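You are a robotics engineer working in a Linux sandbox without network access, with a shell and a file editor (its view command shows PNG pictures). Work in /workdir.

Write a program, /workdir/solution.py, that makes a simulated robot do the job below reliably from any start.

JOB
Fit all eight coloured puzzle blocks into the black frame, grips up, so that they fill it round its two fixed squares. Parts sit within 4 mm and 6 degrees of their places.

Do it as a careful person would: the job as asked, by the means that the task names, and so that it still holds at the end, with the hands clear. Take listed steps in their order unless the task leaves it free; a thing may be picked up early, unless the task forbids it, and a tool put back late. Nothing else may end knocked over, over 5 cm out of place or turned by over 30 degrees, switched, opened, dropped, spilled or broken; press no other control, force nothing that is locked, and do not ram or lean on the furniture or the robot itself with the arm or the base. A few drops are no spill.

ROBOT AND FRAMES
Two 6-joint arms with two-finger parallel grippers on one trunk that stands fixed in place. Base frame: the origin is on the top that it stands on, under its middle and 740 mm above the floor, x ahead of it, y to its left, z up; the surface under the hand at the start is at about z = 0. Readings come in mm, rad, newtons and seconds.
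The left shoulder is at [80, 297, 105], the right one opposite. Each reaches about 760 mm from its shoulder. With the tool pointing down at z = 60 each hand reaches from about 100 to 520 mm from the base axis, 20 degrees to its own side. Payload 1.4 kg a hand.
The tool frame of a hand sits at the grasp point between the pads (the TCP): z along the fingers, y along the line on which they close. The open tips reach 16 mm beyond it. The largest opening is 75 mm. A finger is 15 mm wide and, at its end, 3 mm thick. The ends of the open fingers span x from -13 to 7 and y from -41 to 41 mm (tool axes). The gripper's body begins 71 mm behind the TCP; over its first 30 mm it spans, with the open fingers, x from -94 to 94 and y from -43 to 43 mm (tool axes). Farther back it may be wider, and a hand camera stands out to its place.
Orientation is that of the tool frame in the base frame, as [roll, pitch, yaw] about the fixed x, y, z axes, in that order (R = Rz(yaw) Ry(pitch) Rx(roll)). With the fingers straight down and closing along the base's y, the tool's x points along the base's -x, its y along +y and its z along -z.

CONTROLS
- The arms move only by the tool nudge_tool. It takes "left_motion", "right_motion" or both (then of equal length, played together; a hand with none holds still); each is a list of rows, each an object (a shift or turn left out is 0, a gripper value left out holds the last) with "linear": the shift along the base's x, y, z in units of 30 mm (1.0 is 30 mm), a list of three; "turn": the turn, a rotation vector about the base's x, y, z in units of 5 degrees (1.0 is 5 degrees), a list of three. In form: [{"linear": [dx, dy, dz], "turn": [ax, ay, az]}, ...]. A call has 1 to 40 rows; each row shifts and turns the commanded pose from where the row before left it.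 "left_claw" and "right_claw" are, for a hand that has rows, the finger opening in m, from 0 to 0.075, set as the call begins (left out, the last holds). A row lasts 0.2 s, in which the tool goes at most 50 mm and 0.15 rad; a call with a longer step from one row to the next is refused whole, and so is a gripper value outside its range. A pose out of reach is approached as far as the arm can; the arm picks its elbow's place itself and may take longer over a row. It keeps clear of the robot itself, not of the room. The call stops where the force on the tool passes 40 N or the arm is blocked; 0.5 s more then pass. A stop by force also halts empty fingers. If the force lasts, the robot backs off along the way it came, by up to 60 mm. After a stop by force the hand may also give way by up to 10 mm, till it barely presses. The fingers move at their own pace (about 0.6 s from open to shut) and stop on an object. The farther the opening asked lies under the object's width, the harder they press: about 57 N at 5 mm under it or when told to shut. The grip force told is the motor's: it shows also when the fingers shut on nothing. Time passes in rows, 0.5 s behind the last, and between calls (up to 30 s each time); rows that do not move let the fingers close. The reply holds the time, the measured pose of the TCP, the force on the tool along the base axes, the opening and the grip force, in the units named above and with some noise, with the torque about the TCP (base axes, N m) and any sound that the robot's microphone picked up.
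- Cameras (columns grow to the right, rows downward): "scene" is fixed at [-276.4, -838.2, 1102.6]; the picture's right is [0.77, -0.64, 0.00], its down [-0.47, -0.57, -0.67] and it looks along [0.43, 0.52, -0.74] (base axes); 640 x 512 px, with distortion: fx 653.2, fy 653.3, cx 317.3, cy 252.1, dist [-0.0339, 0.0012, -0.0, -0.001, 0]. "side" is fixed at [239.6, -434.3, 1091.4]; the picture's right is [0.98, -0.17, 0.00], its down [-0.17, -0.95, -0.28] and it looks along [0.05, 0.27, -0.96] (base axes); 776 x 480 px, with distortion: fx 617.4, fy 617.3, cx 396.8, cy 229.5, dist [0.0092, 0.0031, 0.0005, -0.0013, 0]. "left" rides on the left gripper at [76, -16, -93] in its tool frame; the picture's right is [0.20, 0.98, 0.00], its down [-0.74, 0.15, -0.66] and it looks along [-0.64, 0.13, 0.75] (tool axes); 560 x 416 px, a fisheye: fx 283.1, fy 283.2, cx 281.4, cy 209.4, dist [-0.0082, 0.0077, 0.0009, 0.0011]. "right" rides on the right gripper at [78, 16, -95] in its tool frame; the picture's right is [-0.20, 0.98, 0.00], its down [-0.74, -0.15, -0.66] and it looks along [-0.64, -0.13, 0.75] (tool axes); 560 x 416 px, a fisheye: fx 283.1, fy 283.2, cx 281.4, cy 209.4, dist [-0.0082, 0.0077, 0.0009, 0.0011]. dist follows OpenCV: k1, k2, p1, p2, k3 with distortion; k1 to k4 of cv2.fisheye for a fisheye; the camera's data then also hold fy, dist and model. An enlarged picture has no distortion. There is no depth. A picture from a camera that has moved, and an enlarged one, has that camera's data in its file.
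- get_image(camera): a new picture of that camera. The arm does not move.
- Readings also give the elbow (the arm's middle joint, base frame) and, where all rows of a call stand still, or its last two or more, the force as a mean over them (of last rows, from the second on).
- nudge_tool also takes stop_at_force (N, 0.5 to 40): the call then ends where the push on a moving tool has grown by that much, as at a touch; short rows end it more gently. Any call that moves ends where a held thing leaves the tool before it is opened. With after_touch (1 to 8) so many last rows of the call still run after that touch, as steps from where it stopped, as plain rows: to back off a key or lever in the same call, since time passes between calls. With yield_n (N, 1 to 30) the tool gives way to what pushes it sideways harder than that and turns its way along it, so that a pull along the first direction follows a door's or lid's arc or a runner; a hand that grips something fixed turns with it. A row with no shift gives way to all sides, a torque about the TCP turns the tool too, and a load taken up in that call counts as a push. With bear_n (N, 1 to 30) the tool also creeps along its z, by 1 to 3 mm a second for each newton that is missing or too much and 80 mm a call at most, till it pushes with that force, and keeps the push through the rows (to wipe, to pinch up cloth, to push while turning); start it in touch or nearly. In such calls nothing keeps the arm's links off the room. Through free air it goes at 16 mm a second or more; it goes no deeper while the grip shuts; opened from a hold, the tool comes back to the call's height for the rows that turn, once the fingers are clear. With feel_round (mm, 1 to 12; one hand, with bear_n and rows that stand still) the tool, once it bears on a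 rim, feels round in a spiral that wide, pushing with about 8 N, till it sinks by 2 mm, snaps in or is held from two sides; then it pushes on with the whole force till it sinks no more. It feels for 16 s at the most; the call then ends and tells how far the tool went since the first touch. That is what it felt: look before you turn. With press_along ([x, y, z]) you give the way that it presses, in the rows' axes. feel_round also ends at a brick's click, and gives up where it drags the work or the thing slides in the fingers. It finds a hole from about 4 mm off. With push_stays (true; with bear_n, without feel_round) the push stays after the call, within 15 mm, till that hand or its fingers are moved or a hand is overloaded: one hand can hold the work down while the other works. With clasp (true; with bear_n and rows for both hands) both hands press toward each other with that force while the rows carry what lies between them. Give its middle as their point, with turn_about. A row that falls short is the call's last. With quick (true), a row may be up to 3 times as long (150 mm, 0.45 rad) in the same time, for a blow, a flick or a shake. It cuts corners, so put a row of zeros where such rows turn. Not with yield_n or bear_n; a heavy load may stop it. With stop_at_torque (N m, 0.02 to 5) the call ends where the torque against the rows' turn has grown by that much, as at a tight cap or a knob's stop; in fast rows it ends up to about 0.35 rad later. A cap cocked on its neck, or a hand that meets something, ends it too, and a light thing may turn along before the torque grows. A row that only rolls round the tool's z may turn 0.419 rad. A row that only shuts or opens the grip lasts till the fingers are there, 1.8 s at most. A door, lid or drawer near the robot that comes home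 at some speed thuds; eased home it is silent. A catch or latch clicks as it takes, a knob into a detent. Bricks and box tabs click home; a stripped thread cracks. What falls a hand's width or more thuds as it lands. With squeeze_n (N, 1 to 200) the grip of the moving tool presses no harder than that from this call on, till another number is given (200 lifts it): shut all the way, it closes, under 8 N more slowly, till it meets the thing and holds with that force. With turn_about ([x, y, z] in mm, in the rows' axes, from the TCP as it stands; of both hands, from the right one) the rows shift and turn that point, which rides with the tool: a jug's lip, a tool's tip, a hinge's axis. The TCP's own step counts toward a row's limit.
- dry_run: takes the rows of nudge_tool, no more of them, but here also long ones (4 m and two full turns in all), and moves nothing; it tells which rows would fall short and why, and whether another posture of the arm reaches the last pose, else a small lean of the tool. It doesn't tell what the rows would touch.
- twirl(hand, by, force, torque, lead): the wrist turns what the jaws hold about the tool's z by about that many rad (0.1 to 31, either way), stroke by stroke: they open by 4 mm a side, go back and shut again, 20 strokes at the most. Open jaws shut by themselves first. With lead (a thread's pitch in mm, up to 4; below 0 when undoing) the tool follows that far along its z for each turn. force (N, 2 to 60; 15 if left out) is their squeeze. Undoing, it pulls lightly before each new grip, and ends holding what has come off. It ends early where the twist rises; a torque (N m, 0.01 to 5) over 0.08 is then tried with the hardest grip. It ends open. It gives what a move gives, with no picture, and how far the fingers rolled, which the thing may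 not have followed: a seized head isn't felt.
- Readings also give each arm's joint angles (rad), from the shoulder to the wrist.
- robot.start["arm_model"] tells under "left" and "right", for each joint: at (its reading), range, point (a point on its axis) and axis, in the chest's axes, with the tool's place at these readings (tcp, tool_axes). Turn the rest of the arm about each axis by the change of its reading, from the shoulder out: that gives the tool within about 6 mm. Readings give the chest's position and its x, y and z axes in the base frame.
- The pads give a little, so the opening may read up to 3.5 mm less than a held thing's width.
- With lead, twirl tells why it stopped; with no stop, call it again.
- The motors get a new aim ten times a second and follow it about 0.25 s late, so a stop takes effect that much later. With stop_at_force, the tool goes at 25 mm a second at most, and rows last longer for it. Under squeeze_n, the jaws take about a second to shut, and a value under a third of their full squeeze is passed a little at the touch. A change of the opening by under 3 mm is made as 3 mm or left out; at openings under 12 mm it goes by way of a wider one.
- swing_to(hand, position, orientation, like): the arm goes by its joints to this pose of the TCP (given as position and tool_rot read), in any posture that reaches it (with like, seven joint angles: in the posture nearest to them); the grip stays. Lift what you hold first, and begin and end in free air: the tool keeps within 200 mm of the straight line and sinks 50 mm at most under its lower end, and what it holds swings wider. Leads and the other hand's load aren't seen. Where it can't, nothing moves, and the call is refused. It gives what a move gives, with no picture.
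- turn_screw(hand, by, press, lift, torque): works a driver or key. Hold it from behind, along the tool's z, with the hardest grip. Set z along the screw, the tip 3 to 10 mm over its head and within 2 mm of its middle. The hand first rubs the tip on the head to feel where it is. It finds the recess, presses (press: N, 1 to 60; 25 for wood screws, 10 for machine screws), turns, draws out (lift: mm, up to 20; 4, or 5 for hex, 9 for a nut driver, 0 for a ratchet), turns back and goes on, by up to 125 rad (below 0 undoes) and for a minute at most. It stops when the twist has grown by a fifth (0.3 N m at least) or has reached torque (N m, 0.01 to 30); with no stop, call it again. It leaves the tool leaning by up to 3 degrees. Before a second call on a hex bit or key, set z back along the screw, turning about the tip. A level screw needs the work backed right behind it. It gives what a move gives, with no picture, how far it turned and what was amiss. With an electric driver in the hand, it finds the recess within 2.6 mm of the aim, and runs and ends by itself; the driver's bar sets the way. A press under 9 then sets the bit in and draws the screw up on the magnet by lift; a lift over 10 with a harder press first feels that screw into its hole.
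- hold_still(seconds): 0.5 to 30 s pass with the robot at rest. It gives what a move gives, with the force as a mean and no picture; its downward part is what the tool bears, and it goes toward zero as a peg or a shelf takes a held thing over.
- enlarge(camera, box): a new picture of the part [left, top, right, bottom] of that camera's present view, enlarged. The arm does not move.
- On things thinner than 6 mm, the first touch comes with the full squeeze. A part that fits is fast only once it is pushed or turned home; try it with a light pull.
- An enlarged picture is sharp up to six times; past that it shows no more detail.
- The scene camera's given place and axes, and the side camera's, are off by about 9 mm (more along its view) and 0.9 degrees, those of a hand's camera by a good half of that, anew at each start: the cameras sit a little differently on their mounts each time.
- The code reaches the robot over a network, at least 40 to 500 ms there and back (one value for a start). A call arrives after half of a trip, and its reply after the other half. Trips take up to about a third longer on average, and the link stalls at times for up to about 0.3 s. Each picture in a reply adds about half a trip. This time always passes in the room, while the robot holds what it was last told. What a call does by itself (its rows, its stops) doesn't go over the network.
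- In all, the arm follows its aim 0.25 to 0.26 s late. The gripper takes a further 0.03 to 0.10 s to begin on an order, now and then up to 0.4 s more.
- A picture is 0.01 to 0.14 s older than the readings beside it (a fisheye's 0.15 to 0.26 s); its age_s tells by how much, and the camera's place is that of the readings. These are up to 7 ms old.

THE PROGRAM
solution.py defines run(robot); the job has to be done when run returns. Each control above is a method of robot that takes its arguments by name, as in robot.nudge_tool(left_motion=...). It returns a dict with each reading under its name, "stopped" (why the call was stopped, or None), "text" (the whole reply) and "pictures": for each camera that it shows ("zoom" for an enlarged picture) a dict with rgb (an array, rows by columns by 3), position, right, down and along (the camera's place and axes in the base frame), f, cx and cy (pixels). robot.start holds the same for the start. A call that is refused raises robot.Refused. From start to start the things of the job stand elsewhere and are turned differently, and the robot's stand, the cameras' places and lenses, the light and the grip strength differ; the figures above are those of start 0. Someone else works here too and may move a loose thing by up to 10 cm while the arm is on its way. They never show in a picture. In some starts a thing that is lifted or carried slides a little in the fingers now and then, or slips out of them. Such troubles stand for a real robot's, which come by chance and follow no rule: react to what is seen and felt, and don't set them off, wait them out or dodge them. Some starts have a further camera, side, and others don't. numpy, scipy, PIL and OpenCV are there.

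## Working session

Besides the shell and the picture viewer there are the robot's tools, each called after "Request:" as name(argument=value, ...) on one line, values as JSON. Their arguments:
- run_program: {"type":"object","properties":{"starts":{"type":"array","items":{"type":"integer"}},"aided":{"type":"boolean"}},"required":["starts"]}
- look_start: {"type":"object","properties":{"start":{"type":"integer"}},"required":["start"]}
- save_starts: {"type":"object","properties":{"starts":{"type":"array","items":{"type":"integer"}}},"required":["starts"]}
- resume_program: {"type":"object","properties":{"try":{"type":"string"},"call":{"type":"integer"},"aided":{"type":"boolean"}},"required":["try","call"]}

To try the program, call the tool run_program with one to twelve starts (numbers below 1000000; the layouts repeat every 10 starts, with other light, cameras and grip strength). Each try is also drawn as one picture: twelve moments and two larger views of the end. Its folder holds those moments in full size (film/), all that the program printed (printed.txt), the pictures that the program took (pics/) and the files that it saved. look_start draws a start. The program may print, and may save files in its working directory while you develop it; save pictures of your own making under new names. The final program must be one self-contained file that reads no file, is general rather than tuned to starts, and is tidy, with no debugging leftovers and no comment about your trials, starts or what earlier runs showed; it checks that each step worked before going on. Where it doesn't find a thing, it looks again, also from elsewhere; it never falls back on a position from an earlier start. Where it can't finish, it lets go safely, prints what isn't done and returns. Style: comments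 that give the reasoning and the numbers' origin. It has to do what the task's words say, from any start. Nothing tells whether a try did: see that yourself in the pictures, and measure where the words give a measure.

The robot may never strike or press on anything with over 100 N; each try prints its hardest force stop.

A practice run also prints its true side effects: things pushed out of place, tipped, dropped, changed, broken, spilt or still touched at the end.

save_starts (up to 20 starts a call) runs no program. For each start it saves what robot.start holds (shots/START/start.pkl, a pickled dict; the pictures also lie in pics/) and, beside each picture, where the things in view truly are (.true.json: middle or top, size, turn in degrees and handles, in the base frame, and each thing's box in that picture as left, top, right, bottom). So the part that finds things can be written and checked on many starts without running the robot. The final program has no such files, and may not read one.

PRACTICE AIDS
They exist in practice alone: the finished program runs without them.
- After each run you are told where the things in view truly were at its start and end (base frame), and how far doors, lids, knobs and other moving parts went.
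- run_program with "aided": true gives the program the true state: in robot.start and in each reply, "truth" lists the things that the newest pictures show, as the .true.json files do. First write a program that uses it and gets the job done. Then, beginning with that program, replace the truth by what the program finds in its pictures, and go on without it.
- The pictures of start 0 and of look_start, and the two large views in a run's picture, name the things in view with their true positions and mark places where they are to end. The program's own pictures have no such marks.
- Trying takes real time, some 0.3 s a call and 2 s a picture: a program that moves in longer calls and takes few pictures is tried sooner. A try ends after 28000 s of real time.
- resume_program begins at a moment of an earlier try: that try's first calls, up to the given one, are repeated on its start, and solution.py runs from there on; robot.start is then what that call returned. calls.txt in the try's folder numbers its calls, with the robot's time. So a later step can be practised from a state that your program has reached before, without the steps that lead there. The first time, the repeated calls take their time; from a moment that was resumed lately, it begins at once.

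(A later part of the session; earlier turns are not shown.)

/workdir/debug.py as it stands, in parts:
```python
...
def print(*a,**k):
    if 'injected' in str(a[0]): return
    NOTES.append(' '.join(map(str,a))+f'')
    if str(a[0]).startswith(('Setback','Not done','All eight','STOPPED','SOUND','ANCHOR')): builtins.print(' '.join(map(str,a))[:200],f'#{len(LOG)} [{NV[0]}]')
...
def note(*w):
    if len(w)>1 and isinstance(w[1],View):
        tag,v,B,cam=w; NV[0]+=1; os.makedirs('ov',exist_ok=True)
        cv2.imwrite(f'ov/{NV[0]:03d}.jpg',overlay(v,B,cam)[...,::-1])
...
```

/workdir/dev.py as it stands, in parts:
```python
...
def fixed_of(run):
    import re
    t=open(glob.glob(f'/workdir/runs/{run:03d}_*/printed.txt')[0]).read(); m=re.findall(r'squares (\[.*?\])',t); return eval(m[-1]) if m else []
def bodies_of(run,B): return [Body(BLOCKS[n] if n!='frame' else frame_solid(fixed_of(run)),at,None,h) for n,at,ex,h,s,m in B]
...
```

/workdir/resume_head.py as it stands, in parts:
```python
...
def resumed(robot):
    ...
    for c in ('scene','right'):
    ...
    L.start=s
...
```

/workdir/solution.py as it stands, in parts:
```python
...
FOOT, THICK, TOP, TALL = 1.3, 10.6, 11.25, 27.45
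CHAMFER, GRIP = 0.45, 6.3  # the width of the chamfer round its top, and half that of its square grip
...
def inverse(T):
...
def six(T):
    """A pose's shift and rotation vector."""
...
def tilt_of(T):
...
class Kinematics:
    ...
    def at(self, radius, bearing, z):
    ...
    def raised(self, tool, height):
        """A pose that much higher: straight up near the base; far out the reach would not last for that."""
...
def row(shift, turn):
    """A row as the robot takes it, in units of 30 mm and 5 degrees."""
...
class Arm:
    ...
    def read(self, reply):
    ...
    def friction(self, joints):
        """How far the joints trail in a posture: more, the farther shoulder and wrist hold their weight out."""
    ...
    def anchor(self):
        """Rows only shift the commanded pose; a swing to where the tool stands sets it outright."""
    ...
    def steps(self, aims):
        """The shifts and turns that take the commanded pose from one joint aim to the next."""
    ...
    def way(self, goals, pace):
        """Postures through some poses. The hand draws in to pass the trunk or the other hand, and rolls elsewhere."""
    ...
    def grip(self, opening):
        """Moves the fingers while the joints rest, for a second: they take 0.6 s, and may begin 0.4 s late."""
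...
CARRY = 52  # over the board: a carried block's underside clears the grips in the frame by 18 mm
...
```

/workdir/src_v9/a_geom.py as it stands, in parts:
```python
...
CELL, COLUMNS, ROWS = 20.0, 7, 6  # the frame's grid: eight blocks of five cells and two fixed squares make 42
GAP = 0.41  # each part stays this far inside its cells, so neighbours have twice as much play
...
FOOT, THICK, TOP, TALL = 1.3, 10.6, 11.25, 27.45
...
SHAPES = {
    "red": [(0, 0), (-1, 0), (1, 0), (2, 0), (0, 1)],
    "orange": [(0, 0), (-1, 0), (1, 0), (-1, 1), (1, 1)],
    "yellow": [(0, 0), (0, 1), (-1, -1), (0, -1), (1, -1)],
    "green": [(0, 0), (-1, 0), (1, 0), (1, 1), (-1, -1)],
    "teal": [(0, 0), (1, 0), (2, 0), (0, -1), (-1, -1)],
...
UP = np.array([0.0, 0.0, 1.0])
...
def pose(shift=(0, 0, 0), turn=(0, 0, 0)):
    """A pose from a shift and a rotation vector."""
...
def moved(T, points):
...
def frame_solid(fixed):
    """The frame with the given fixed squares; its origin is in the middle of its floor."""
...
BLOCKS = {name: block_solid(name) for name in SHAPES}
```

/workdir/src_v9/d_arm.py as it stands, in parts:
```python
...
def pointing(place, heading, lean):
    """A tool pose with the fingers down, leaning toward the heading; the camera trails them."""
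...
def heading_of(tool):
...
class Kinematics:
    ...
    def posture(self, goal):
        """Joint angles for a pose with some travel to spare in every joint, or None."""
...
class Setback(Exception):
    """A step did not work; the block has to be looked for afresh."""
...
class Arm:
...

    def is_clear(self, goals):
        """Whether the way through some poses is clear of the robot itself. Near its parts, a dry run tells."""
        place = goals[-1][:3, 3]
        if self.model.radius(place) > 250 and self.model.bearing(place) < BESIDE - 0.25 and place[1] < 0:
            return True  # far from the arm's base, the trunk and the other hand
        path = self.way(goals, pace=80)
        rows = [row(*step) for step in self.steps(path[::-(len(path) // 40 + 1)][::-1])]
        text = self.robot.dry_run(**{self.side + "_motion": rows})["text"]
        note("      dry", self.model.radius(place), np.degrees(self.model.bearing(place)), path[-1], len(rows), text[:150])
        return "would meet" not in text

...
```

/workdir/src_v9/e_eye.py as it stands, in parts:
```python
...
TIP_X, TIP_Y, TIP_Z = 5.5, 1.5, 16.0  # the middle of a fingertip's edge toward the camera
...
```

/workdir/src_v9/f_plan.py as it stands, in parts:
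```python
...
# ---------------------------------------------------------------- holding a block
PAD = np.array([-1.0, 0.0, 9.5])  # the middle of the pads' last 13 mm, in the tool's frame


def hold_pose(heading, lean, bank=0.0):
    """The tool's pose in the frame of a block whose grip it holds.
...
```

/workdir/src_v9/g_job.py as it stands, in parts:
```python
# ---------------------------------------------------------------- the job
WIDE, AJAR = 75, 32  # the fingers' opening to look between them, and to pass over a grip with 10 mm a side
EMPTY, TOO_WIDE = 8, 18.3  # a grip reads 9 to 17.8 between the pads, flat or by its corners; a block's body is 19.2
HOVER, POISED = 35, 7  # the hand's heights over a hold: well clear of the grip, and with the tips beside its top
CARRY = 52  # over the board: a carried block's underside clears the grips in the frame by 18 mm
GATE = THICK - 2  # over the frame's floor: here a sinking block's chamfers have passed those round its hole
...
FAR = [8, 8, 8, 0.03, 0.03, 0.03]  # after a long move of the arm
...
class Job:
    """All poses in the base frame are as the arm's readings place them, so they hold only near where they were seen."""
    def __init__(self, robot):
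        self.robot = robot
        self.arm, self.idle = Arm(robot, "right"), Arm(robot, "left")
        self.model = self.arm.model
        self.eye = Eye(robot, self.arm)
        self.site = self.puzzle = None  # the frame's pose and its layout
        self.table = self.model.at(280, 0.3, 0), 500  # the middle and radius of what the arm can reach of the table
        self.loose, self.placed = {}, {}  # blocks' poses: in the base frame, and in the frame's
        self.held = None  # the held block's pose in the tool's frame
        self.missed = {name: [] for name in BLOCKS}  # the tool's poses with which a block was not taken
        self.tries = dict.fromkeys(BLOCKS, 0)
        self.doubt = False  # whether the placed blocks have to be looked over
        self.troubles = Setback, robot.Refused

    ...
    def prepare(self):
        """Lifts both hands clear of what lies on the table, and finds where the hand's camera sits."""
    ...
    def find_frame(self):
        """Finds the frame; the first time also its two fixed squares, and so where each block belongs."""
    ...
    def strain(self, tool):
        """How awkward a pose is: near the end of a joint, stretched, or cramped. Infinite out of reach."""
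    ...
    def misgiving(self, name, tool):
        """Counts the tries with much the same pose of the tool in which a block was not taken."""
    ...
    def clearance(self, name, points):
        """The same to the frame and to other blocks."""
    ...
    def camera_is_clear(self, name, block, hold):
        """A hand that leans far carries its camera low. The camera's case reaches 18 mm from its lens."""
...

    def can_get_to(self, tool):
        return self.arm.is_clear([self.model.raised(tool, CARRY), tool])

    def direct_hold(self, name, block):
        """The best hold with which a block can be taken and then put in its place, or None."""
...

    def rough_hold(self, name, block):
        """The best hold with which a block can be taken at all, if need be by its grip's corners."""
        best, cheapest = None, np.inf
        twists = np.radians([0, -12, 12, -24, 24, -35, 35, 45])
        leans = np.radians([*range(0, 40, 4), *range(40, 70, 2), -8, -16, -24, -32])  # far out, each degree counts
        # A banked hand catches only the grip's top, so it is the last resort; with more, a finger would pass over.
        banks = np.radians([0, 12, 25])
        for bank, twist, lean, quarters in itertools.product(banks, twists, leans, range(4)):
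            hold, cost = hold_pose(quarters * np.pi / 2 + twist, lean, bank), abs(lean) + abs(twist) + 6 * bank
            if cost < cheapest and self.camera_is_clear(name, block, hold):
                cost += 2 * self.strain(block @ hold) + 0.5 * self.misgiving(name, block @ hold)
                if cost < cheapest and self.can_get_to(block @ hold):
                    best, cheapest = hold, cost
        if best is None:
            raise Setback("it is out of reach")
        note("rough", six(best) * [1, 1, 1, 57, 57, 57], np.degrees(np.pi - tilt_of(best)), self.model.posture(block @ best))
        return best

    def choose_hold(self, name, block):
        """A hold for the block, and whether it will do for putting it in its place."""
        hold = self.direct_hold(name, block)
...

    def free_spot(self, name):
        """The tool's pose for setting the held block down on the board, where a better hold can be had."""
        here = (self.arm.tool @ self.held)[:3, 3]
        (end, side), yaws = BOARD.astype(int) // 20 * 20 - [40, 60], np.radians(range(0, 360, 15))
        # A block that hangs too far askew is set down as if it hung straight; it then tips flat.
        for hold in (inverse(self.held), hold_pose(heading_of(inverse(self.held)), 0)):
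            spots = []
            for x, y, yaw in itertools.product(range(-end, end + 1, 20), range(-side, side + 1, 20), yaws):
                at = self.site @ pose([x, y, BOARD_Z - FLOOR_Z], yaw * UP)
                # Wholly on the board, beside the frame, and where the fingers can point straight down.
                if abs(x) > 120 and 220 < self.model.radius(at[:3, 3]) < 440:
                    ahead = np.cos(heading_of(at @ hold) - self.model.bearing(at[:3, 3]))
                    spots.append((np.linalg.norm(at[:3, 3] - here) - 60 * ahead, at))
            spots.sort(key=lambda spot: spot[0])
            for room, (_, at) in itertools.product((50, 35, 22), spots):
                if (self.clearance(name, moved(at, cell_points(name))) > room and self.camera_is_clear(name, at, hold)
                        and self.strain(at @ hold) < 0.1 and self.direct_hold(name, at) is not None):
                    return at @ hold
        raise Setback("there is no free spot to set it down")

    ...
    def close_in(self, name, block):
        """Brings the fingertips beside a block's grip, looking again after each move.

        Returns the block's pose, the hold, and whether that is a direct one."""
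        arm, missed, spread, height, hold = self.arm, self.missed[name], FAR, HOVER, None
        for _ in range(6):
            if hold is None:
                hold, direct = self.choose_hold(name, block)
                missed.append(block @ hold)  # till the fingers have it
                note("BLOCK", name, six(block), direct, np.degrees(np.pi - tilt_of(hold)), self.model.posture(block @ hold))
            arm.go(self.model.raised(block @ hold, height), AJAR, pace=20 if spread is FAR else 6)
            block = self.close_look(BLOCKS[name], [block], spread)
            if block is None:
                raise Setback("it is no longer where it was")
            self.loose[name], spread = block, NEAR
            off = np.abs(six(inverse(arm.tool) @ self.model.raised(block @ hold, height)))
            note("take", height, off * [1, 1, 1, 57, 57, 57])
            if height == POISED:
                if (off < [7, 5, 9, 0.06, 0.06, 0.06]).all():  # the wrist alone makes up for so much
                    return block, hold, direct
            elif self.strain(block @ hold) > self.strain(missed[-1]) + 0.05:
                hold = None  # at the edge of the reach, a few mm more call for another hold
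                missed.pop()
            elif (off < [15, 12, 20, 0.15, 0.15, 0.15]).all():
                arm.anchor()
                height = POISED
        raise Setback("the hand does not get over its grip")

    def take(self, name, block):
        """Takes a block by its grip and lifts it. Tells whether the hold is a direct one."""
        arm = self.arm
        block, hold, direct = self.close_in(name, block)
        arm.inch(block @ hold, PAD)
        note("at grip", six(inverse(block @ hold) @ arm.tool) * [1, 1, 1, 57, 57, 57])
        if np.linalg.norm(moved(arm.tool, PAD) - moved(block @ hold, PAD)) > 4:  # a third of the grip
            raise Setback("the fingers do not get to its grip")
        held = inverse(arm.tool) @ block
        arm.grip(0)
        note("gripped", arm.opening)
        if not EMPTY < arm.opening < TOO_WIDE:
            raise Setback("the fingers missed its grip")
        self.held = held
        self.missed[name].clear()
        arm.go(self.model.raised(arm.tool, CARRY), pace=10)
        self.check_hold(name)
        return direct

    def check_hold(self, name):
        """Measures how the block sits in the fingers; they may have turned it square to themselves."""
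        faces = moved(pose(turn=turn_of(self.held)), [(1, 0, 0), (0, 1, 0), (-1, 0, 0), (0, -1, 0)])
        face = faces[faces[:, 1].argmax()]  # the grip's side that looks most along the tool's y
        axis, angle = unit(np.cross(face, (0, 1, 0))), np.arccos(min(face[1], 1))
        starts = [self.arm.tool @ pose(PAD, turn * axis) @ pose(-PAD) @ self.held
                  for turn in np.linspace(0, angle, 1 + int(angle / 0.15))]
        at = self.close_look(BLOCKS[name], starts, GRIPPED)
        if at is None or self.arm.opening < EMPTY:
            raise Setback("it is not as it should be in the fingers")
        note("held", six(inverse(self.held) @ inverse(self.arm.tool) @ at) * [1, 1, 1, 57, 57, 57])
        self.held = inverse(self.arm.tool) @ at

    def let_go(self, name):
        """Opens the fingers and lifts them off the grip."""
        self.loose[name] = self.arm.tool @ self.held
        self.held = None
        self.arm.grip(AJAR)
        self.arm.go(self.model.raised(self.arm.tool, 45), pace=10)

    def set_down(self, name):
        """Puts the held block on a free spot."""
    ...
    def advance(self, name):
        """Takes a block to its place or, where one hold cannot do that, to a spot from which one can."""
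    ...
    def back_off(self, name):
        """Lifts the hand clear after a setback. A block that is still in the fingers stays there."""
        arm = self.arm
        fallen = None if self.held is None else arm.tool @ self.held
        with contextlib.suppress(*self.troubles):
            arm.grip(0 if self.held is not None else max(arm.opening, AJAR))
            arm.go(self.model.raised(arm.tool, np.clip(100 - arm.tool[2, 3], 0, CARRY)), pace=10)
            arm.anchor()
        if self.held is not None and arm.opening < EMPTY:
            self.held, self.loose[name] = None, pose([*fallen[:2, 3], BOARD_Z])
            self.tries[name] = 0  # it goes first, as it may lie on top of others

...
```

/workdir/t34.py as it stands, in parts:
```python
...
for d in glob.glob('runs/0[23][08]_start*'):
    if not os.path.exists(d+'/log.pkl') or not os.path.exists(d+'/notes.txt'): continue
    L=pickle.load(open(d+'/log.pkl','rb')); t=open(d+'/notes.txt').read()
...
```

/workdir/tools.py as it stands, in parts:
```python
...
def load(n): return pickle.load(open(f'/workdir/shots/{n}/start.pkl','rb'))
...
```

```bash
cd /workdir && cat > t40.py <<'E'
from dev import *
class R: pass
r=R(); r.start=load(4); r.Refused=Exception; job=Job(r); m=job.model
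job.puzzle=type('P',(),{'solid':frame_solid([])})()
def runs(name):
    cells=SHAPES[name]
    for (x,y),(dx,dy) in itertools.product(cells,((1,0),(0,1),(-1,0),(0,-1))):
        count=next(n for n in itertools.count() if (x+n*dx,y+n*dy) not in cells)
        if (x-dx,y-dy) not in cells and count<=3:
            yield CELL*(np.array((x,y))+(count-1)/2*np.array((dx,dy))),np.arctan2(dx,-dy),count*CELL-2*GAP
def pinch(place,heading,lean): return pointing((*place,2.5+TIP_X*abs(np.sin(lean))),heading,lean)@pose(-TIP_Z*UP)
def fits(name,hold,width):
    pts=moved(hold,[(x,s*(width/2+6),z) for z in (16,12,8,4,0) for x in (TIP_X,-5.5-(16-z)*.9) for s in (-1,1)])
    return not any(z<TOP+1 and (round(x/CELL),round(y/CELL)) in SHAPES[name] for x,y,z in pts)
def reach(name,yaw,holds,off):
    best=0
    for h in holds:
        R_=max(best+3,630)
        while True:
            b=pose([60+R_,-300,1])@pose(turn=(0,.045,0))@pose(turn=yaw*UP)
            if np.cos(heading_of(b@h))<.6: break
            job.site=pose([60+R_-(370 if off else 300),-300,13])
            if job.camera_is_clear(name,b,h) and job.strain(b@h)<9: best=R_; R_+=3
            else: break
    return best
tw=np.radians([0,-12,12,-24,24]); tw2=np.radians([0,-12,12,-24,24,-35,35,45]); L=np.radians(range(62,34,-2))
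for off in (0,1):
    g=[hold_pose(q*np.pi/2+t,l) for l in L for q in range(4) for t in tw2]
    print('off',off,'grip',[reach('teal',y,g,off) for y in (0,.4,.8)])
    for name in BLOCKS:
        hs=[pinch(p,h+t,l) for l in L for p,h,w in runs(name) for t in tw if fits(name,pinch(p,h+t,l),w)]
        print(name,[reach(name,y,hs,off) for y in np.radians(range(0,360,30))])
E
python3 t40.py
```

```text
off 0 grip [690, 690, 690]
red [690, 684, 684, 690, 684, 702, 708, 702, 648, 0, 642, 684]
orange [690, 690, 696, 687, 696, 690, 690, 678, 669, 669, 669, 678]
yellow [687, 675, 684, 690, 684, 675, 687, 696, 684, 690, 684, 696]
green [690, 678, 675, 687, 696, 690, 690, 678, 675, 687, 696, 690]
teal [687, 675, 633, 669, 678, 702, 708, 702, 672, 690, 690, 696]
blue [690, 684, 669, 669, 669, 678, 690, 690, 690, 690, 672, 684]
purple [708, 690, 684, 690, 684, 669, 669, 669, 675, 687, 696, 711]
white [708, 702, 648, 645, 633, 678, 690, 690, 696, 687, 675, 702]
off 1 grip [672, 672, 672]
red [672, 669, 669, 672, 669, 684, 690, 684, 633, 0, 0, 669]
orange [672, 672, 678, 672, 678, 672, 672, 663, 651, 651, 651, 663]
yellow [672, 657, 669, 672, 669, 657, 672, 678, 669, 672, 669, 678]
green [672, 663, 657, 672, 678, 672, 672, 663, 657, 672, 678, 672]
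teal [672, 657, 0, 651, 660, 684, 690, 684, 654, 672, 672, 678]
blue [672, 669, 651, 651, 651, 663, 672, 672, 672, 672, 654, 669]
purple [690, 672, 669, 672, 669, 651, 651, 651, 657, 672, 678, 696]
white [690, 684, 633, 630, 0, 663, 672, 672, 678, 672, 657, 684]
```

```bash
cd /workdir && cat > t41.py <<'E'
import pickle,glob,numpy as np,re,os
for d in sorted(glob.glob('runs/0[123]*_start*')):
    if not os.path.exists(d+'/log.pkl'): continue
    src=open(d+'/solution.py').read()
    if 'INJECT' in src or "'NEAR'" in src or 'BANK' in src or 'resumed' in src: continue
    try: n=open(d+'/notes.txt').read()
    except: n=open(d+'/printed.txt').read()
    B=re.findall(r'BLOCK (\w+) \[\s*([-\d.]+)\s+([-\d.]+)',n)
    order=[]; 
    for b,x,y in B:
        if b not in order: order.append(b)
    for b in set(re.findall(r'with the (\w+) block: it is no longer',n)):
        P=[(float(x),float(y)) for c,x,y in B if c==b]
        print(d[5:],b,order.index(b) if b in order else None,[ (round(np.hypot(x-60,y+300)),round(np.degrees(np.arctan2(y+300,x-60)))) for x,y in P][:4])
E
python3 t41.py
```

```text
014_start0 yellow 6 [(530, -2), (489, 2)]
014_start7 yellow 6 [(518, 6), (456, 1)]
016_start18 red 4 [(374, 75), (355, 86)]
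016_start5 red 2 [(294, 65), (221, 65)]
016_start5 white 6 [(533, -19), (533, -19), (533, -19), (533, -19)]
016_start9 white 4 [(380, 6), (519, -9), (520, -9)]
017_start12 purple 0 [(232, 57), (238, 44)]
017_start17 green 3 [(369, 44), (403, 49)]
017_start2 red 3 [(398, 70), (454, 76)]
021_start37 blue 5 [(465, -9), (511, -12), (437, -9)]
021_start48 white 7 [(500, -13), (479, -7)]
022_start50 yellow 6 [(529, -2), (474, 0)]
022_start56 blue 4 [(463, -11), (489, -5)]
022_start57 purple 0 [(213, 47), (260, 38)]
022_start59 purple 3 [(418, 57), (348, 58)]
022_start64 blue 5 [(551, -16), (562, -10), (430, -9)]
024_start103 green 5 [(434, 37), (458, 44)]
039_start204 purple 0 [(202, 40), (242, 54)]
039_start225 orange 1 [(142, 82), (112, 108), (112, 108), (112, 108)]
```

```bash
cd /workdir && cat > probe4.py <<'E'

def run(robot):
    L=resumed(robot); job=Job(L); m=job.model; arm=job.arm
    arm.anchor()
    def clear(T,claw):
        path = arm.way([m.raised(T,CARRY),T], pace=80)
        rows = [row(*step) for step in arm.steps(path[::-(len(path) // 40 + 1)][::-1])]
        try: text = robot.dry_run(right_motion=rows,**claw)["text"]
        except Exception as e: builtins.print('E',repr(e)); raise
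        return "would meet" not in text
    for opening,claw in ((75,{}),(32,{}),(75,{'right_claw':.032}),(32,{'right_claw':.075})):
      arm.grip(opening)
      for dh,lean in ((-70,0),(-70,-24)):
        for z in (16,):
            out=[]
            for b in (75,90,108):
                def T(r): return pointing(m.at(r,np.radians(b),z),np.radians(b+dh),np.radians(lean))@pose(-16*UP)
                lo,hi=110,174
                for _ in range(4):
                    r=(lo+hi)/2
                    c=clear(T(r),claw)
                    if c: hi=r
                    else: lo=r
                out.append('%d:%d'%(b,hi))
            builtins.print(opening,claw,'dh',dh,'lean',lean,'z',z,' '.join(out))
E
cat src/[a-y]_*.py debug.py resume_head.py probe4.py > solution.py; python3 -c "import solution"
```

```text
(no output)
```

Request:
resume_program(try="039_start225", call=161, aided=true)

```text
start 225: the program ran to its end; ended at 166 s after 103 calls; force stops 0; side effects: none; picture: runs/041_start225/film.png
truly, at the start (base frame, mm): puzzle block middle [193.0, -18.0, 22.0], turned 66.0 degrees; puzzle block middle [484.0, -158.0, 22.0], turned -9.0 degrees; puzzle block middle [537.0, -400.0, 22.0], turned -137.0 degrees; puzzle block middle [72.0, -140.0, 21.0], turned -94.0 degrees; puzzle block middle [563.0, -236.0, 22.0], turned -65.0 degrees; puzzle block middle [557.0, -488.0, 22.0], turned -1.0 degrees; puzzle block middle [208.0, -247.0, 22.0], turned -69.0 degrees; puzzle block middle [626.0, -320.0, 22.0], turned 109.0 degrees; orange t-shirt middle [307.0, 210.0, 35.0], its own corners (two of the hem, then the upper outer ends) [[247.0, 164.0, 2.0], [295.0, 227.0, 2.0], [392.0, 148.0, 1.0], [209.0, 229.0, 1.0]],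 the middle of its top edge [412.0, 229.0, 2.0], 17% lying open; puzzle frame middle [378.0, -237.0, 16.0], turned -45.0 degrees; puzzle board middle [378.0, -237.0, 7.0], turned -45.0 degrees
truly, at the end (base frame, mm): puzzle block middle [193.0, -18.0, 22.0], turned 66.0 degrees; puzzle block middle [484.0, -158.0, 22.0], turned -9.0 degrees; puzzle block middle [537.0, -400.0, 22.0], turned -136.0 degrees; puzzle block middle [18.0, -170.0, 14.0], turned -94.0 degrees; puzzle block middle [563.0, -236.0, 22.0], turned -65.0 degrees; puzzle block middle [557.0, -488.0, 22.0], turned -1.0 degrees; puzzle block middle [386.0, -286.0, 27.0], turned -45.0 degrees; puzzle block middle [626.0, -320.0, 22.0], turned 109.0 degrees; orange t-shirt middle [307.0, 210.0, 35.0], its own corners (two of the hem, then the upper outer ends) [[247.0, 164.0, 2.0], [295.0, 227.0, 2.0], [392.0, 148.0, 1.0], [209.0, 229.0, 1.0]], the middle of its top edge [412.0, 229.0, 2.0], 17% lying open; puzzle frame middle [378.0, -237.0, 16.0], turned -45.0 degrees; puzzle board middle [378.0, -237.0, 7.0], turned -45.0 degrees
keys ['stopped', 'text', 't', 'chest position', 'chest axes', '2.94 times; it has an f, cx and cy of its own', 'truth', 'pictures', 'arm_model']
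75 {} dh -70 lean 0 z 16 75:150 90:162 108:158
75 {} dh -70 lean -24 z 16 75:146 90:158 108:158
32 {} dh -70 lean 0 z 16 75:134 90:146 108:138
32 {} dh -70 lean -24 z 16 75:130 90:138 108:138
75 {'right_claw': 0.032} dh -70 lean 0 z 16 75:150 90:162 108:158
75 {'right_claw': 0.032} dh -70 lean -24 z 16 75:146 90:158 108:158
32 {'right_claw': 0.075} dh -70 lean 0 z 16 75:134 90:146 108:138
32 {'right_claw': 0.075} dh -70 lean -24 z 16 75:130 90:138 108:138
```

```bash
cd /workdir && python3 - <<'E'
def sub(p,pairs):
    s=open(p).read()
    for a,b in pairs:
        assert s.count(a)==1,(s.count(a),a)
        s=s.replace(a,b)
    open(p,'w').write(s)
sub('src/d_arm.py',[
('''    def is_clear(self, goals):
''','''    def is_clear(self, goals, opening=None):
'''),
('''        path = self.way(goals, pace=80)
''','''        if opening and abs(self.opening - opening) > 3:
            self.grip(opening)  # a dry run takes the fingers as they stand
        path = self.way(goals, pace=80)
''')])
s=open('src/f_plan.py').read()
s+='''

def rough_holds(name):
    """All the ways to take a block: how ill each holds, the tool's pose in its frame, and the width it grips."""
    twists = np.radians([0, -12, 12, -24, 24, -35, 35, 45])
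    leans = np.radians([*range(0, 40, 4), *range(40, 70, 2), -8, -16, -24, -32])  # far out, each degree counts
    # A banked hand catches only the grip's top, so it is the last resort; with more, a finger would pass over.
    for bank, twist, lean, quarters in itertools.product(np.radians([0, 12, 25]), twists, leans, range(4)):
        yield abs(lean) + abs(twist) + 6 * bank, hold_pose(quarters * np.pi / 2 + twist, lean, bank), 2 * GRIP
    # Where the grip is too near the robot, the fingers span a run of cells, with their tips 2.5 mm over the table.
    for cell, way in itertools.product(np.array(SHAPES[name]), np.array([(1, 0), (0, 1), (-1, 0), (0, -1)])):
        run = [tuple(cell + step * way) in SHAPES[name] for step in range(-1, 5)]
        count = run.index(False, 1) - 1
        if not run[0] and count <= 3:
            middle, across = CELL * (cell + way * (count - 1) / 2), np.arctan2(way[0], -way[1])
            for twist, lean in itertools.product(twists[:3], leans):
                tips = pointing((*middle, 2.5 + TIP_X * abs(np.sin(lean))), across + twist, lean)
                yield 0.8 + 0.2 * count + abs(lean) + abs(twist), tips @ pose(-TIP_Z * UP), count * CELL - 2 * GAP


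def ajar(width):
    """The opening with which the fingers pass over a thing: nearly 10 mm a side, less than lies between two grips."""
    return min(width + 19.4, WIDE)
'''
s=s.replace('''PAD = np.array([-1.0, 0.0, 9.5])  # the middle of the pads' last 13 mm, in the tool's frame
''','''PAD = np.array([-1.0, 0.0, 9.5])  # the middle of the pads' last 13 mm, in the tool's frame
WIDE, EMPTY = 75, 8  # the fingers' widest opening, and one under which they hold nothing
''')
open('src/f_plan.py','w').write(s)
sub('src/g_job.py',[
('''WIDE, AJAR = 75, 32  # the fingers' opening to look between them, and to pass over a grip with 10 mm a side
EMPTY, TOO_WIDE = 8, 18.3  # a grip reads 9 to 17.8 between the pads, flat or by its corners; a block's body is 19.2
HOVER, POISED = 35, 7  # the hand's heights over a hold: well clear of the grip, and with the tips beside its top
''','''HOVER = TALL + 30  # over a block's underside: here the pads are well clear of its grip
POISED = 7  # over a hold: here the fingertips are beside the top of what they are to take
'''),
('''        self.held = None  # the held block's pose in the tool's frame
''','''        self.held, self.width = None, 2 * GRIP  # the held block's pose in the tool's frame, and the width gripped
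'''),
('''    def can_get_to(self, tool):
        return self.arm.is_clear([self.model.raised(tool, CARRY), tool])
''','''    def fingers_are_clear(self, name, block, hold, width):
        """Fingers that reach down beside a block's body need room there, from its other cells as well."""
        edges = moved(hold, [(x, side * (width / 2 + 6), z) for side in (-1, 1) for z in range(16, -14, -4)
                             for x in (TIP_X, 0.9 * z - 20)])  # their front and their slanting back
        low = edges[edges[:, 2] < TOP + 1]
        cells = {tuple(cell) for cell in np.round(low[:, :2] / CELL)}
        return not cells or (cells.isdisjoint(SHAPES[name]) and self.clearance(name, moved(block, low)) > 8)

    def can_get_to(self, tool, width=2 * GRIP):
        return self.arm.is_clear([self.model.raised(tool, CARRY), tool], ajar(width) if self.held is None else None)
'''),
])
s=open('src/g_job.py').read()
a=s.index('    def rough_hold('); b=s.index('    def free_spot(')
s=s[:a]+'''    def rough_hold(self, name, block):
        """The best hold with which a block can be taken at all, and the width that it grips."""
        best, cheapest = None, np.inf
        for cost, hold, width in sorted(rough_holds(name), key=lambda rough: rough[0]):
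            if cost < cheapest and self.camera_is_clear(name, block, hold):
                cost += 2 * self.strain(block @ hold) + 0.5 * self.misgiving(name, block @ hold)
                if (cost < cheapest and self.fingers_are_clear(name, block, hold, width)
                        and self.can_get_to(block @ hold, width)):
                    best, cheapest = (hold, width), cost
        if best is None:
            raise Setback("it is out of reach")
        note("rough", six(best[0]) * [1, 1, 1, 57, 57, 57], best[1], np.degrees(np.pi - tilt_of(best[0])), self.model.posture(block @ best[0]))
        return best

    def choose_hold(self, name, block):
        """A hold for the block, the width that it grips, and whether it will do for putting it in its place."""
        hold = self.direct_hold(name, block)
        return (*self.rough_hold(name, block), False) if hold is None else (hold, 2 * GRIP, True)

'''+s[b:]
open('src/g_job.py','w').write(s)
sub('src/g_job.py',[
('''        for hold in (inverse(self.held), hold_pose(heading_of(inverse(self.held)), 0)):
''','''        askew = inverse(self.held)
        for hold in (askew, pointing(moved(askew, PAD), heading_of(askew), 0) @ pose(-PAD)):
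'''),
('''                    return at @ hold
''','''                    lowest = moved(at @ hold @ self.held, BLOCKS[name].corners)[..., 2].min()
                    return pose((at[2, 3] + FOOT - lowest) * UP) @ at @ hold
'''),
('''        """Brings the fingertips beside a block's grip, looking again after each move.

        Returns the block's pose, the hold, and whether that is a direct one."""
        arm, missed, spread, height, hold = self.arm, self.missed[name], FAR, HOVER, None
        for _ in range(6):
            if hold is None:
                hold, direct = self.choose_hold(name, block)
''','''        """Brings the fingertips beside what they are to grip, looking again after each move.

        Returns the block's pose, the hold, and whether that is a direct one."""
        arm, missed, hold = self.arm, self.missed[name], None
        for _ in range(6):
            if hold is None:
                hold, self.width, direct = self.choose_hold(name, block)
                spread, height = FAR, HOVER - moved(hold, PAD)[2]
'''),
('''height), AJAR, pace=20''','''height), ajar(self.width), pace=20'''),
('''                missed.pop()
''','''                missed.pop()
            elif not self.can_get_to(block @ hold, self.width):
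                hold = None
'''),
('''        raise Setback("the hand does not get over its grip")''','''        raise Setback("the hand does not get over it")'''),
('''"""Takes a block by its grip and lifts it.''','''"""Takes a block and lifts it.'''),
('''Setback("the fingers do not get to its grip")''','''Setback("the fingers do not get to it")'''),
('''        if not EMPTY < arm.opening < TOO_WIDE:
            raise Setback("the fingers missed its grip")
''','''        if not -4.6 < arm.opening - self.width < 5.7:  # the pads give by 3.5 mm; a grip's diagonal is 5.2 mm longer
            raise Setback("the fingers missed it")
'''),
('''# the grip's side that looks most''','''# the block's side that looks most'''),
('''        self.arm.grip(AJAR)
''','''        self.arm.grip(ajar(self.width))
'''),
('''max(arm.opening, AJAR))''','''max(arm.opening, ajar(self.width)))'''),
])
E
grep -n "AJAR\|TOO_WIDE\|HOVER" src/*.py; sh build.sh; cat > probe5.py <<'E'

def run(robot):
    L=resumed(robot); job=Job(L); m=job.model
    try:
        job.arm.anchor(); job.prepare(); job.find_frame()
        for k in range(4):
            try:
                job.advance('orange')
                if 'orange' in job.placed: break
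            except job.troubles as e:
                print('Setback',e); job.back_off('orange')
                if job.held is not None: job.set_down('orange')
    except Exception as e: traceback.print_exc(file=__import__('sys').stdout)
    open('notes.txt','w').write('\n'.join(NOTES))
E
cat src/[a-y]_*.py debug.py resume_head.py probe5.py > solution.py; python3 -c "import solution"
```

```text
src/g_job.py:4:HOVER = TALL + 30  # over a block's underside: here the pads are well clear of its grip
src/g_job.py:267:                spread, height = FAR, HOVER - moved(hold, PAD)[2]
```

Request:
resume_program(try="039_start225", call=161, aided=true)

```text
start 225: the program ran to its end; ended at 543 s after 699 calls; force stops 0; side effects: none; picture: runs/042_start225/film.png
truly, at the start (base frame, mm): puzzle block middle [193.0, -18.0, 22.0], turned 66.0 degrees; puzzle block middle [484.0, -158.0, 22.0], turned -9.0 degrees; puzzle block middle [537.0, -400.0, 22.0], turned -137.0 degrees; puzzle block middle [72.0, -140.0, 21.0], turned -94.0 degrees; puzzle block middle [563.0, -236.0, 22.0], turned -65.0 degrees; puzzle block middle [557.0, -488.0, 22.0], turned -1.0 degrees; puzzle block middle [208.0, -247.0, 22.0], turned -69.0 degrees; puzzle block middle [626.0, -320.0, 22.0], turned 109.0 degrees; orange t-shirt middle [307.0, 210.0, 35.0], its own corners (two of the hem, then the upper outer ends) [[247.0, 164.0, 2.0], [295.0, 227.0, 2.0], [392.0, 148.0, 1.0], [209.0, 229.0, 1.0]], the middle of its top edge [412.0, 229.0, 2.0], 17% lying open; puzzle frame middle [378.0, -237.0, 16.0], turned -45.0 degrees; puzzle board middle [378.0, -237.0, 7.0], turned -45.0 degrees
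truly, at the end (base frame, mm): puzzle block middle [193.0, -18.0, 22.0], turned 66.0 degrees; puzzle block middle [484.0, -158.0, 22.0], turned -9.0 degrees; puzzle block middle [537.0, -400.0, 22.0], turned -136.0 degrees; puzzle block middle [435.0, -251.0, 27.0], turned -45.0 degrees; puzzle block middle [563.0, -236.0, 22.0], turned -65.0 degrees; puzzle block middle [557.0, -488.0, 22.0], turned -1.0 degrees; puzzle block middle [386.0, -286.0, 27.0], turned -45.0 degrees; puzzle block middle [626.0, -320.0, 22.0], turned 109.0 degrees; puzzle frame middle [378.0, -237.0, 16.0], turned -45.0 degrees; puzzle board middle [378.0, -237.0, 7.0], turned -45.0 degrees; orange t-shirt middle [307.0, 210.0, 35.0], its own corners (two of the hem, then the upper outer ends) [[247.0, 164.0, 2.0], [295.0, 227.0, 2.0], [392.0, 148.0, 1.0], [209.0, 229.0, 1.0]], the middle of its top edge [412.0, 229.0, 2.0], 17% lying open; green t-shirt middle [828.0, -309.0, 38.0], its own corners (two of the hem, then the upper outer ends) [[884.0, -333.0, 2.0], [820.0, -321.0, 1.0], [771.0, -227.0, 1.0], [852.0, -259.0, 1.0]], the middle of its top edge [812.0, -285.0, 64.0], 16% lying open
keys ['stopped', 'text', 't', 'chest position', 'chest axes', '2.94 times; it has an f, cx and cy of its own', 'truth', 'pictures', 'arm_model']
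Setback the hand does not get over it #306 [11]
```

```bash
cd /workdir && grep -v "dry\|inch" runs/042_start225/notes.txt | cut -c1-170 | head -120
```

```text
      go [ 2.55 -0.33 -0.97  1.27  2.    0.55] [-0.12 -0.08  0.3  -0.11 -0.    0.11] #2
      go [ -3.1   -2.43  -4.57  -0.6   -4.69 -18.35] [1.33 0.93 1.59 0.24 0.43 0.87] #6
   [1] inspect 0.43 fra 0.86/195
      go [ 3.42  2.36 -7.07  1.08  4.25 -2.09] [ 1.31  0.75  1.   -0.32 -0.    0.31] #8
   [2] inspect 0.89 fra 0.89/269
   [3] close fra 0.91/622
squares [(2, 2), (6, 5)] [0.   0.01 0.61 1.  ] #11
      go [ 1.84 -1.05 -0.41 -0.54  1.6  -0.57] [ 0.17  0.02  0.2  -0.09  0.11  0.14] #12
   [4] inspect 0.95 ora 0.95/119
   [5] close ora 0.88/172
rough [ -22.18    9.54   19.11 -176.84  -18.59  -12.37] 39.18 8.00 [ 2.38 -0.32  2.52  1.03  1.64 -0.93] #286
BLOCK orange [  25.27 -193.75    5.67   -0.04    0.02   -0.04] False 8.00 [ 2.38 -0.32  2.52  1.03  1.64 -0.93] #286
      go [ 1.18  1.    8.85 -8.66  2.21 -5.15] [-0.16  0.12 -2.23 -0.03 -0.14  0.36] #288
   [6] close ora 0.91/176
take 47.89 [ 8.31 10.9   3.84  0.76  2.61  0.29] #289
      go [ -30.93   87.77  135.7  -213.13   47.88  -37.76] [ -1.11  11.53 -44.03  -0.89  -2.5    0.46] #292
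   [7] close ora 0.95/182
take 7 [ 3.68 12.47 44.15  0.91  2.52  0.26] #294
      go [ -32.71   87.95  136.25 -211.94   48.19  -35.89] [ -1.53  11.18 -44.13  -0.8   -2.58   0.26] #295
   [8] close ora 0.95/182
take 7 [ 3.57 12.39 43.95  0.85  2.61  0.16] #297
      go [ -34.61   89.71  135.02 -211.39   48.27  -35.83] [ -1.66  11.41 -44.07  -0.74  -2.61   0.16] #298
   [9] close ora 0.95/182
take 7 [ 3.48 12.49 43.89  0.92  2.57  0.13] #300
      go [ -34.3    88.46  135.34 -211.8    48.26  -35.26] [ -1.59  11.36 -44.01  -0.8   -2.57   0.14] #301
   [10] close ora 0.93/181
take 7 [ 3.38 12.54 43.8   1.    2.65  0.12] #303
      go [ -32.13   88.47  134.6  -211.71   49.19  -32.87] [ -1.26  11.48 -43.81  -0.88  -2.59   0.12] #304
   [11] close ora 0.94/182
take 7 [ 3.26 12.67 43.56  1.04  2.6   0.11] #306
Setback the hand does not get over it
      go [-0.84 -2.68 -6.53  2.14  0.2   1.49] [ 0.36  0.83  1.79 -0.32  0.24 -0.16] #308
      go [-1.04 -0.3  -7.69  3.99 -0.61  5.55] [ 0.63 -0.19  1.8   0.03  0.23 -0.38] #310
   [12] inspect 0.96 ora 0.96/120
   [13] close ora 0.88/171
rough [-26.51  10.    19.35 175.16  -0.    37.23] 39.18 24.00 [ 2.48  0.01  2.38  1.1   1.77 -0.59] #608
BLOCK orange [  25.35 -194.01    5.73   -0.04    0.02   -0.04] False 24.00 [ 2.48  0.01  2.38  1.1   1.77 -0.59] #608
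      go [ 2.25  3.74 -5.45  5.01  7.98  1.03] [-0.49  1.14  1.23 -0.32 -0.41  0.09] #609
   [14] close ora 0.89/94
take 47.18 [ 6.92 14.11  1.03  0.92  2.77  0.13] #610
      go [-1.46  0.41 -3.73  3.42  5.9   3.59] [-0.79  0.95  0.93 -0.23 -0.2  -0.28] #612
   [15] close ora 0.90/136
take 47.18 [1.42 0.96 0.94 0.14 0.23 0.48] #613
      go [-1.88  4.69 -4.96  4.94  2.85  0.56] [-0.5   0.66  0.6   0.06 -0.3  -0.07] #616
   [16] close ora 0.91/145
take 7 [1.45 1.87 1.16 0.06 0.48 0.02] #617
at grip [ 0.06 -0.24  0.12 -0.11  0.09 -0.26] #621
gripped 38.50 #622
      go [-0.   -5.95 -5.96  6.02 -0.78  1.08] [-0.32  0.21  2.07 -0.15  0.29 -0.14] #623
   [17] close ora 0.94/135
held [-0.67  0.33  0.1  -0.01  0.34 -0.05] #624
      go [-3.03 -2.3  -2.    6.26 -0.97  0.64] [-1.15  0.54  4.77 -0.36 -1.04 -0.2 ] #627
      go [-0.83 -8.98 -3.4   4.69 -3.68  1.58] [-0.8  -0.82  2.97  0.35  0.34 -0.05] #628
      go [  0.99 -13.77   3.37  -6.4   -1.87   1.01] [-0.39 -0.81  1.81  0.39  0.85  0.15] #642
      go [ 2.66 -4.03 -2.85 -0.13  0.6  -1.66] [ 0.48 -0.42  1.4  -0.03  0.4   0.25] #643
   [18] inspect 0.92 ora 0.92/151
   [19] close ora 0.88/160
BLOCK orange [ 188.34 -121.98    9.36   -0.05   -0.03   -2.84] True 0.00 [ 1.07  0.01  2.16  1.01  1.56 -0.8 ] #647
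      go [ 1.47 -2.17 -2.56 -2.22  1.32 -1.3 ] [ 1.02  0.95  0.96 -0.34  0.22  0.16] #648
   [20] close ora 0.88/216
take 34.70 [3.57 4.43 1.17 0.33 0.2  0.25] #649
      go [ 1.62  3.03 -2.83 -0.46  1.94  4.09] [ 0.65  0.44  0.03 -0.09 -0.07 -0.14] #652
   [21] close ora 0.91/201
take 7 [1.18 1.32 0.26 0.07 0.18 0.35] #653
at grip [ 0.04  0.04 -0.52 -0.42  0.61 -0.09] #664
gripped 11.80 #665
      go [ 3.1  -2.08 -9.98  7.09  0.46  2.98] [ 1.17  0.16  2.86 -0.23  0.17  0.01] #666
   [22] close ora 0.92/179
held [ 0.03 -0.35 -0.19  0.06  0.01  0.05] #667
      go [-3.66 -1.39  0.87 -4.01 -5.54  1.37] [ 0.98 -0.36  0.35  0.39 -0.03 -0.29] #668
   [23] sight fra 0.78/398 ora 0.90/136
      go [-2.49  4.67 -8.35  4.67 -5.56  0.31] [ 0.72 -0.69  0.48  0.18 -0.26 -0.16] #671
   [24] sight fra 0.75/332 ora 0.90/143
      go [-0.8   3.14 -8.52  0.54 -0.34 -3.88] [ 1.59 -1.08  0.76  0.21  0.18  0.18] #673
   [25] sight fra 0.77/258 ora 0.82/158
gate [ 0.   11.79  0.    3.93  1.64  4.23] orange [ 0.45 -0.27 -0.24] z 13.02 tilt 1.41 target [-0.13 -0.09 -0.15] 0.61 #674
   [26] sight fra 0.74/266 ora 0.80/153
gate [ 0.   11.06  0.    2.26  8.42  4.45] orange [-1.25  0.86 -0.26] z 12.34 tilt 1.84 target [-0.13 -0.09 -0.15] 0.61 #682
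   [27] sight fra 0.73/260 ora 0.83/155
gate [ 0.   10.6   0.    0.87  0.92  0.34] orange [-0.53 -0.84 -0.01] z 12.42 tilt 1.86 target [-0.13 -0.09 -0.15] 0.61 #687
entered orange [ 0.18  0.03 -0.  ] z 7.75 tilt 0.96 target [-0.13 -0.09 -0.15] 0.61 #688
   [28] sight fra 0.71/300 ora 0.83/108
floor orange [ 0.54  0.24 -0.03] z 0.30 tilt 0.24 target [-0.13 -0.09 -0.15] 0.61 #694
      go [-2.61 -5.01 -9.86  0.22  0.93  0.65] [ 2.8  -1.32  3.96  0.54  0.64 -0.16] #696
   [29] sight fra 0.79/441 ora 0.98/99
seat orange 0.98 0.21 0.22 | ora [ 0.44  0.15 -0.04] #697
```

```bash
cd /workdir && grep -n "" runs/042_start225/calls.txt | sed -n 446,462p; grep "dry" runs/042_start225/notes.txt | grep "#29[01]\|#28[56]" | cut -c1-220; cat > probe4.py <<'E'

def run(robot):
    L=resumed(robot); job=Job(L); m=job.model; arm=job.arm
    arm.anchor(); builtins.print(six(arm.tool),arm.opening,arm.joints)
    goal=m.raised(arm.tool,7-47.9)
    for shift in ([0,0,0],[0,11,0],[8,11,0],[0,-11,0],[-8,-11,0],[8,-11,0],[-8,11,0]):
      g=goal@pose(shift)
      for pace in (80,6):
        path=np.array(arm.way([g],pace))
        way = np.sign(np.diff(path, axis=0, prepend=[arm.joints])) * (np.abs(path - arm.joints).max(0) > 0.001)
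        leads=way*[arm.friction(j) for j in path]
        for k in (0,1):
            rows=[row(*s) for s in arm.steps(path+k*leads)]
            builtins.print(shift,pace,k,robot.dry_run(right_motion=rows)['text'][:130])
E
cat src/[a-y]_*.py debug.py resume_head.py probe4.py > solution.py; python3 -c "import solution"
```

```text
446:446 250.0 s dry_run
447:447 251.9 s nudge_tool
448:448 252.0 s dry_run
449:449 252.1 s dry_run
450:450 260.8 s nudge_tool
451:451 261.6 s nudge_tool
452:452 261.7 s enlarge
453:453 262.1 s dry_run
454:454 262.9 s swing_to
455:455 264.3 s nudge_tool
456:456 265.1 s swing_to
457:457 265.2 s enlarge
458:458 266.9 s nudge_tool
459:459 267.7 s swing_to
460:460 267.8 s enlarge
461:461 269.7 s nudge_tool
462:462 270.5 s swing_to
      dry 128.99 113.64 [ 2.08 -0.5   2.58  1.04  1.4  -1.22] 18 right hand would fall short: row 17, 18 (row 17: the arm would meet the robot's body; short by 27.0 mm and 0.0 rad; no clear posture reaches the last  #285
      dry 130.13 115.54 [ 2.38 -0.32  2.52  1.03  1.64 -0.93] 18 every row is in reach #286
      dry 138.58 111.01 [ 2.35 -0.28  2.51  1.01  1.69 -0.96] 6 every row is in reach #290
```

Request:
resume_program(try="042_start225", call=452, aided=true)

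```text
start 225: the program ran to its end; ended at 266 s after 31 calls; force stops 0; side effects: none; picture: runs/043_start225/film.png
truly, at the start (base frame, mm): puzzle block middle [193.0, -18.0, 22.0], turned 66.0 degrees; puzzle block middle [484.0, -158.0, 22.0], turned -9.0 degrees; puzzle block middle [537.0, -400.0, 22.0], turned -137.0 degrees; puzzle block middle [72.0, -140.0, 21.0], turned -94.0 degrees; puzzle block middle [563.0, -236.0, 22.0], turned -65.0 degrees; puzzle block middle [557.0, -488.0, 22.0], turned -1.0 degrees; puzzle block middle [208.0, -247.0, 22.0], turned -69.0 degrees; puzzle block middle [626.0, -320.0, 22.0], turned 109.0 degrees; orange t-shirt middle [307.0, 210.0, 35.0], its own corners (two of the hem, then the upper outer ends) [[247.0, 164.0, 2.0], [295.0, 227.0, 2.0], [392.0, 148.0, 1.0], [209.0, 229.0, 1.0]], the middle of its top edge [412.0, 229.0, 2.0], 17% lying open; puzzle frame middle [378.0, -237.0, 16.0], turned -45.0 degrees; puzzle board middle [378.0, -237.0, 7.0], turned -45.0 degrees
truly, at the end (base frame, mm): puzzle block middle [193.0, -18.0, 22.0], turned 66.0 degrees; puzzle block middle [484.0, -158.0, 22.0], turned -9.0 degrees; puzzle block middle [537.0, -400.0, 22.0], turned -136.0 degrees; puzzle block middle [18.0, -170.0, 14.0], turned -94.0 degrees; puzzle block middle [563.0, -236.0, 22.0], turned -65.0 degrees; puzzle block middle [557.0, -488.0, 22.0], turned -1.0 degrees; puzzle block middle [386.0, -286.0, 27.0], turned -45.0 degrees; puzzle block middle [626.0, -320.0, 22.0], turned 109.0 degrees; orange t-shirt middle [307.0, 210.0, 35.0], its own corners (two of the hem, then the upper outer ends) [[247.0, 164.0, 2.0], [295.0, 227.0, 2.0], [392.0, 148.0, 1.0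], [209.0, 229.0, 1.0]], the middle of its top edge [412.0, 229.0, 2.0], 17% lying open; puzzle frame middle [378.0, -237.0, 16.0], turned -45.0 degrees; puzzle board middle [378.0, -237.0, 7.0], turned -45.0 degrees
 (row 1: the arm would meet the robot's body; short by 6.0 mm and 0.0 rad; another posture
[0, 0, 0] 6 0 every row is in reach
[0, 0, 0] 6 1 right hand would fall short: row 3, 4, 5, 6, 7, 8, 9, 10 (row 3: the arm would meet the robot's body; short by 3.0 mm and 0.0 rad;
[0, 11, 0] 80 0 right hand would fall short: row 1, 2, 3 (row 1: the arm would meet the robot's body; short by 5.0 mm and 0.0 rad; no clear postur
[0, 11, 0] 80 1 right hand would fall short: row 2, 3 (row 2: the arm would meet the robot's body; short by 20.0 mm and 0.017 rad; no clear postur
[0, 11, 0] 6 0 right hand would fall short: row 4, 5, 6, 7, 8, 9 (row 4: the arm would meet the robot's body; short by 5.0 mm and 0.0 rad; no cle
[0, 11, 0] 6 1 right hand would fall short: row 5, 6, 7, 8, 9 (row 5: the arm would meet the robot's body; short by 6.0 mm and 0.017 rad; no clea
[8, 11, 0] 80 0 right hand would fall short: row 1, 2, 3 (row 1: the arm would meet the robot's body; short by 6.0 mm and 0.0 rad; no clear postur
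[8, 11, 0] 80 1 right hand would fall short: row 1, 2, 3 (row 1: the arm would meet the robot's body; short by 9.0 mm and 0.0 rad; no clear postur
[8, 11, 0] 6 0 right hand would fall short: row 3, 4, 5, 6, 7, 8, 9 (row 3: the arm would meet the robot's body; short by 4.0 mm and 0.0 rad; no 
[8, 11, 0] 6 1 right hand would fall short: row 3, 4, 5, 6, 7, 8, 9 (row 3: the arm would meet the robot's body; short by 4.0 mm and 0.0 rad; no 
[0, -11, 0] 80 0 every row is in reach
[0, -11, 0] 80 1 right hand would fall short: row 1 (row 1: the arm would meet the robot's body; short by 4.0 mm and 0.0 rad; another posture of th
[0, -11, 0] 6 0 every row is in reach
[0, -11, 0] 6 1 right hand would fall short: row 3, 4 (row 3: the arm would meet the robot's body; short by 3.0 mm and 0.0 rad; another posture of
[-8, -11, 0] 80 0 every row is in reach
[-8, -11, 0] 80 1 every row is in reach
[-8, -11, 0] 6 0 every row is in reach
[-8, -11, 0] 6 1 every row is in reach
[8, -11, 0] 80 0 every row is in reach
[8, -11, 0] 80 1 right hand would fall short: row 1, 2, 3 (row 1: the arm would meet the robot's body; short by 11.0 mm and 0.017 rad; no clear pos
[8, -11, 0] 6 0 every row is in reach
[8, -11, 0] 6 1 right hand would fall short: row 3, 4, 5, 6, 7, 8, 9, 10 (row 3: the arm would meet the robot's body; short by 4.0 mm and 0.0 rad;
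[-8, 11, 0] 80 0 every row is in reach
[-8, 11, 0] 80 1 every row is in reach
[-8, 11, 0] 6 0 every row is in reach
[-8, 11, 0] 6 1 every row is in reach
```

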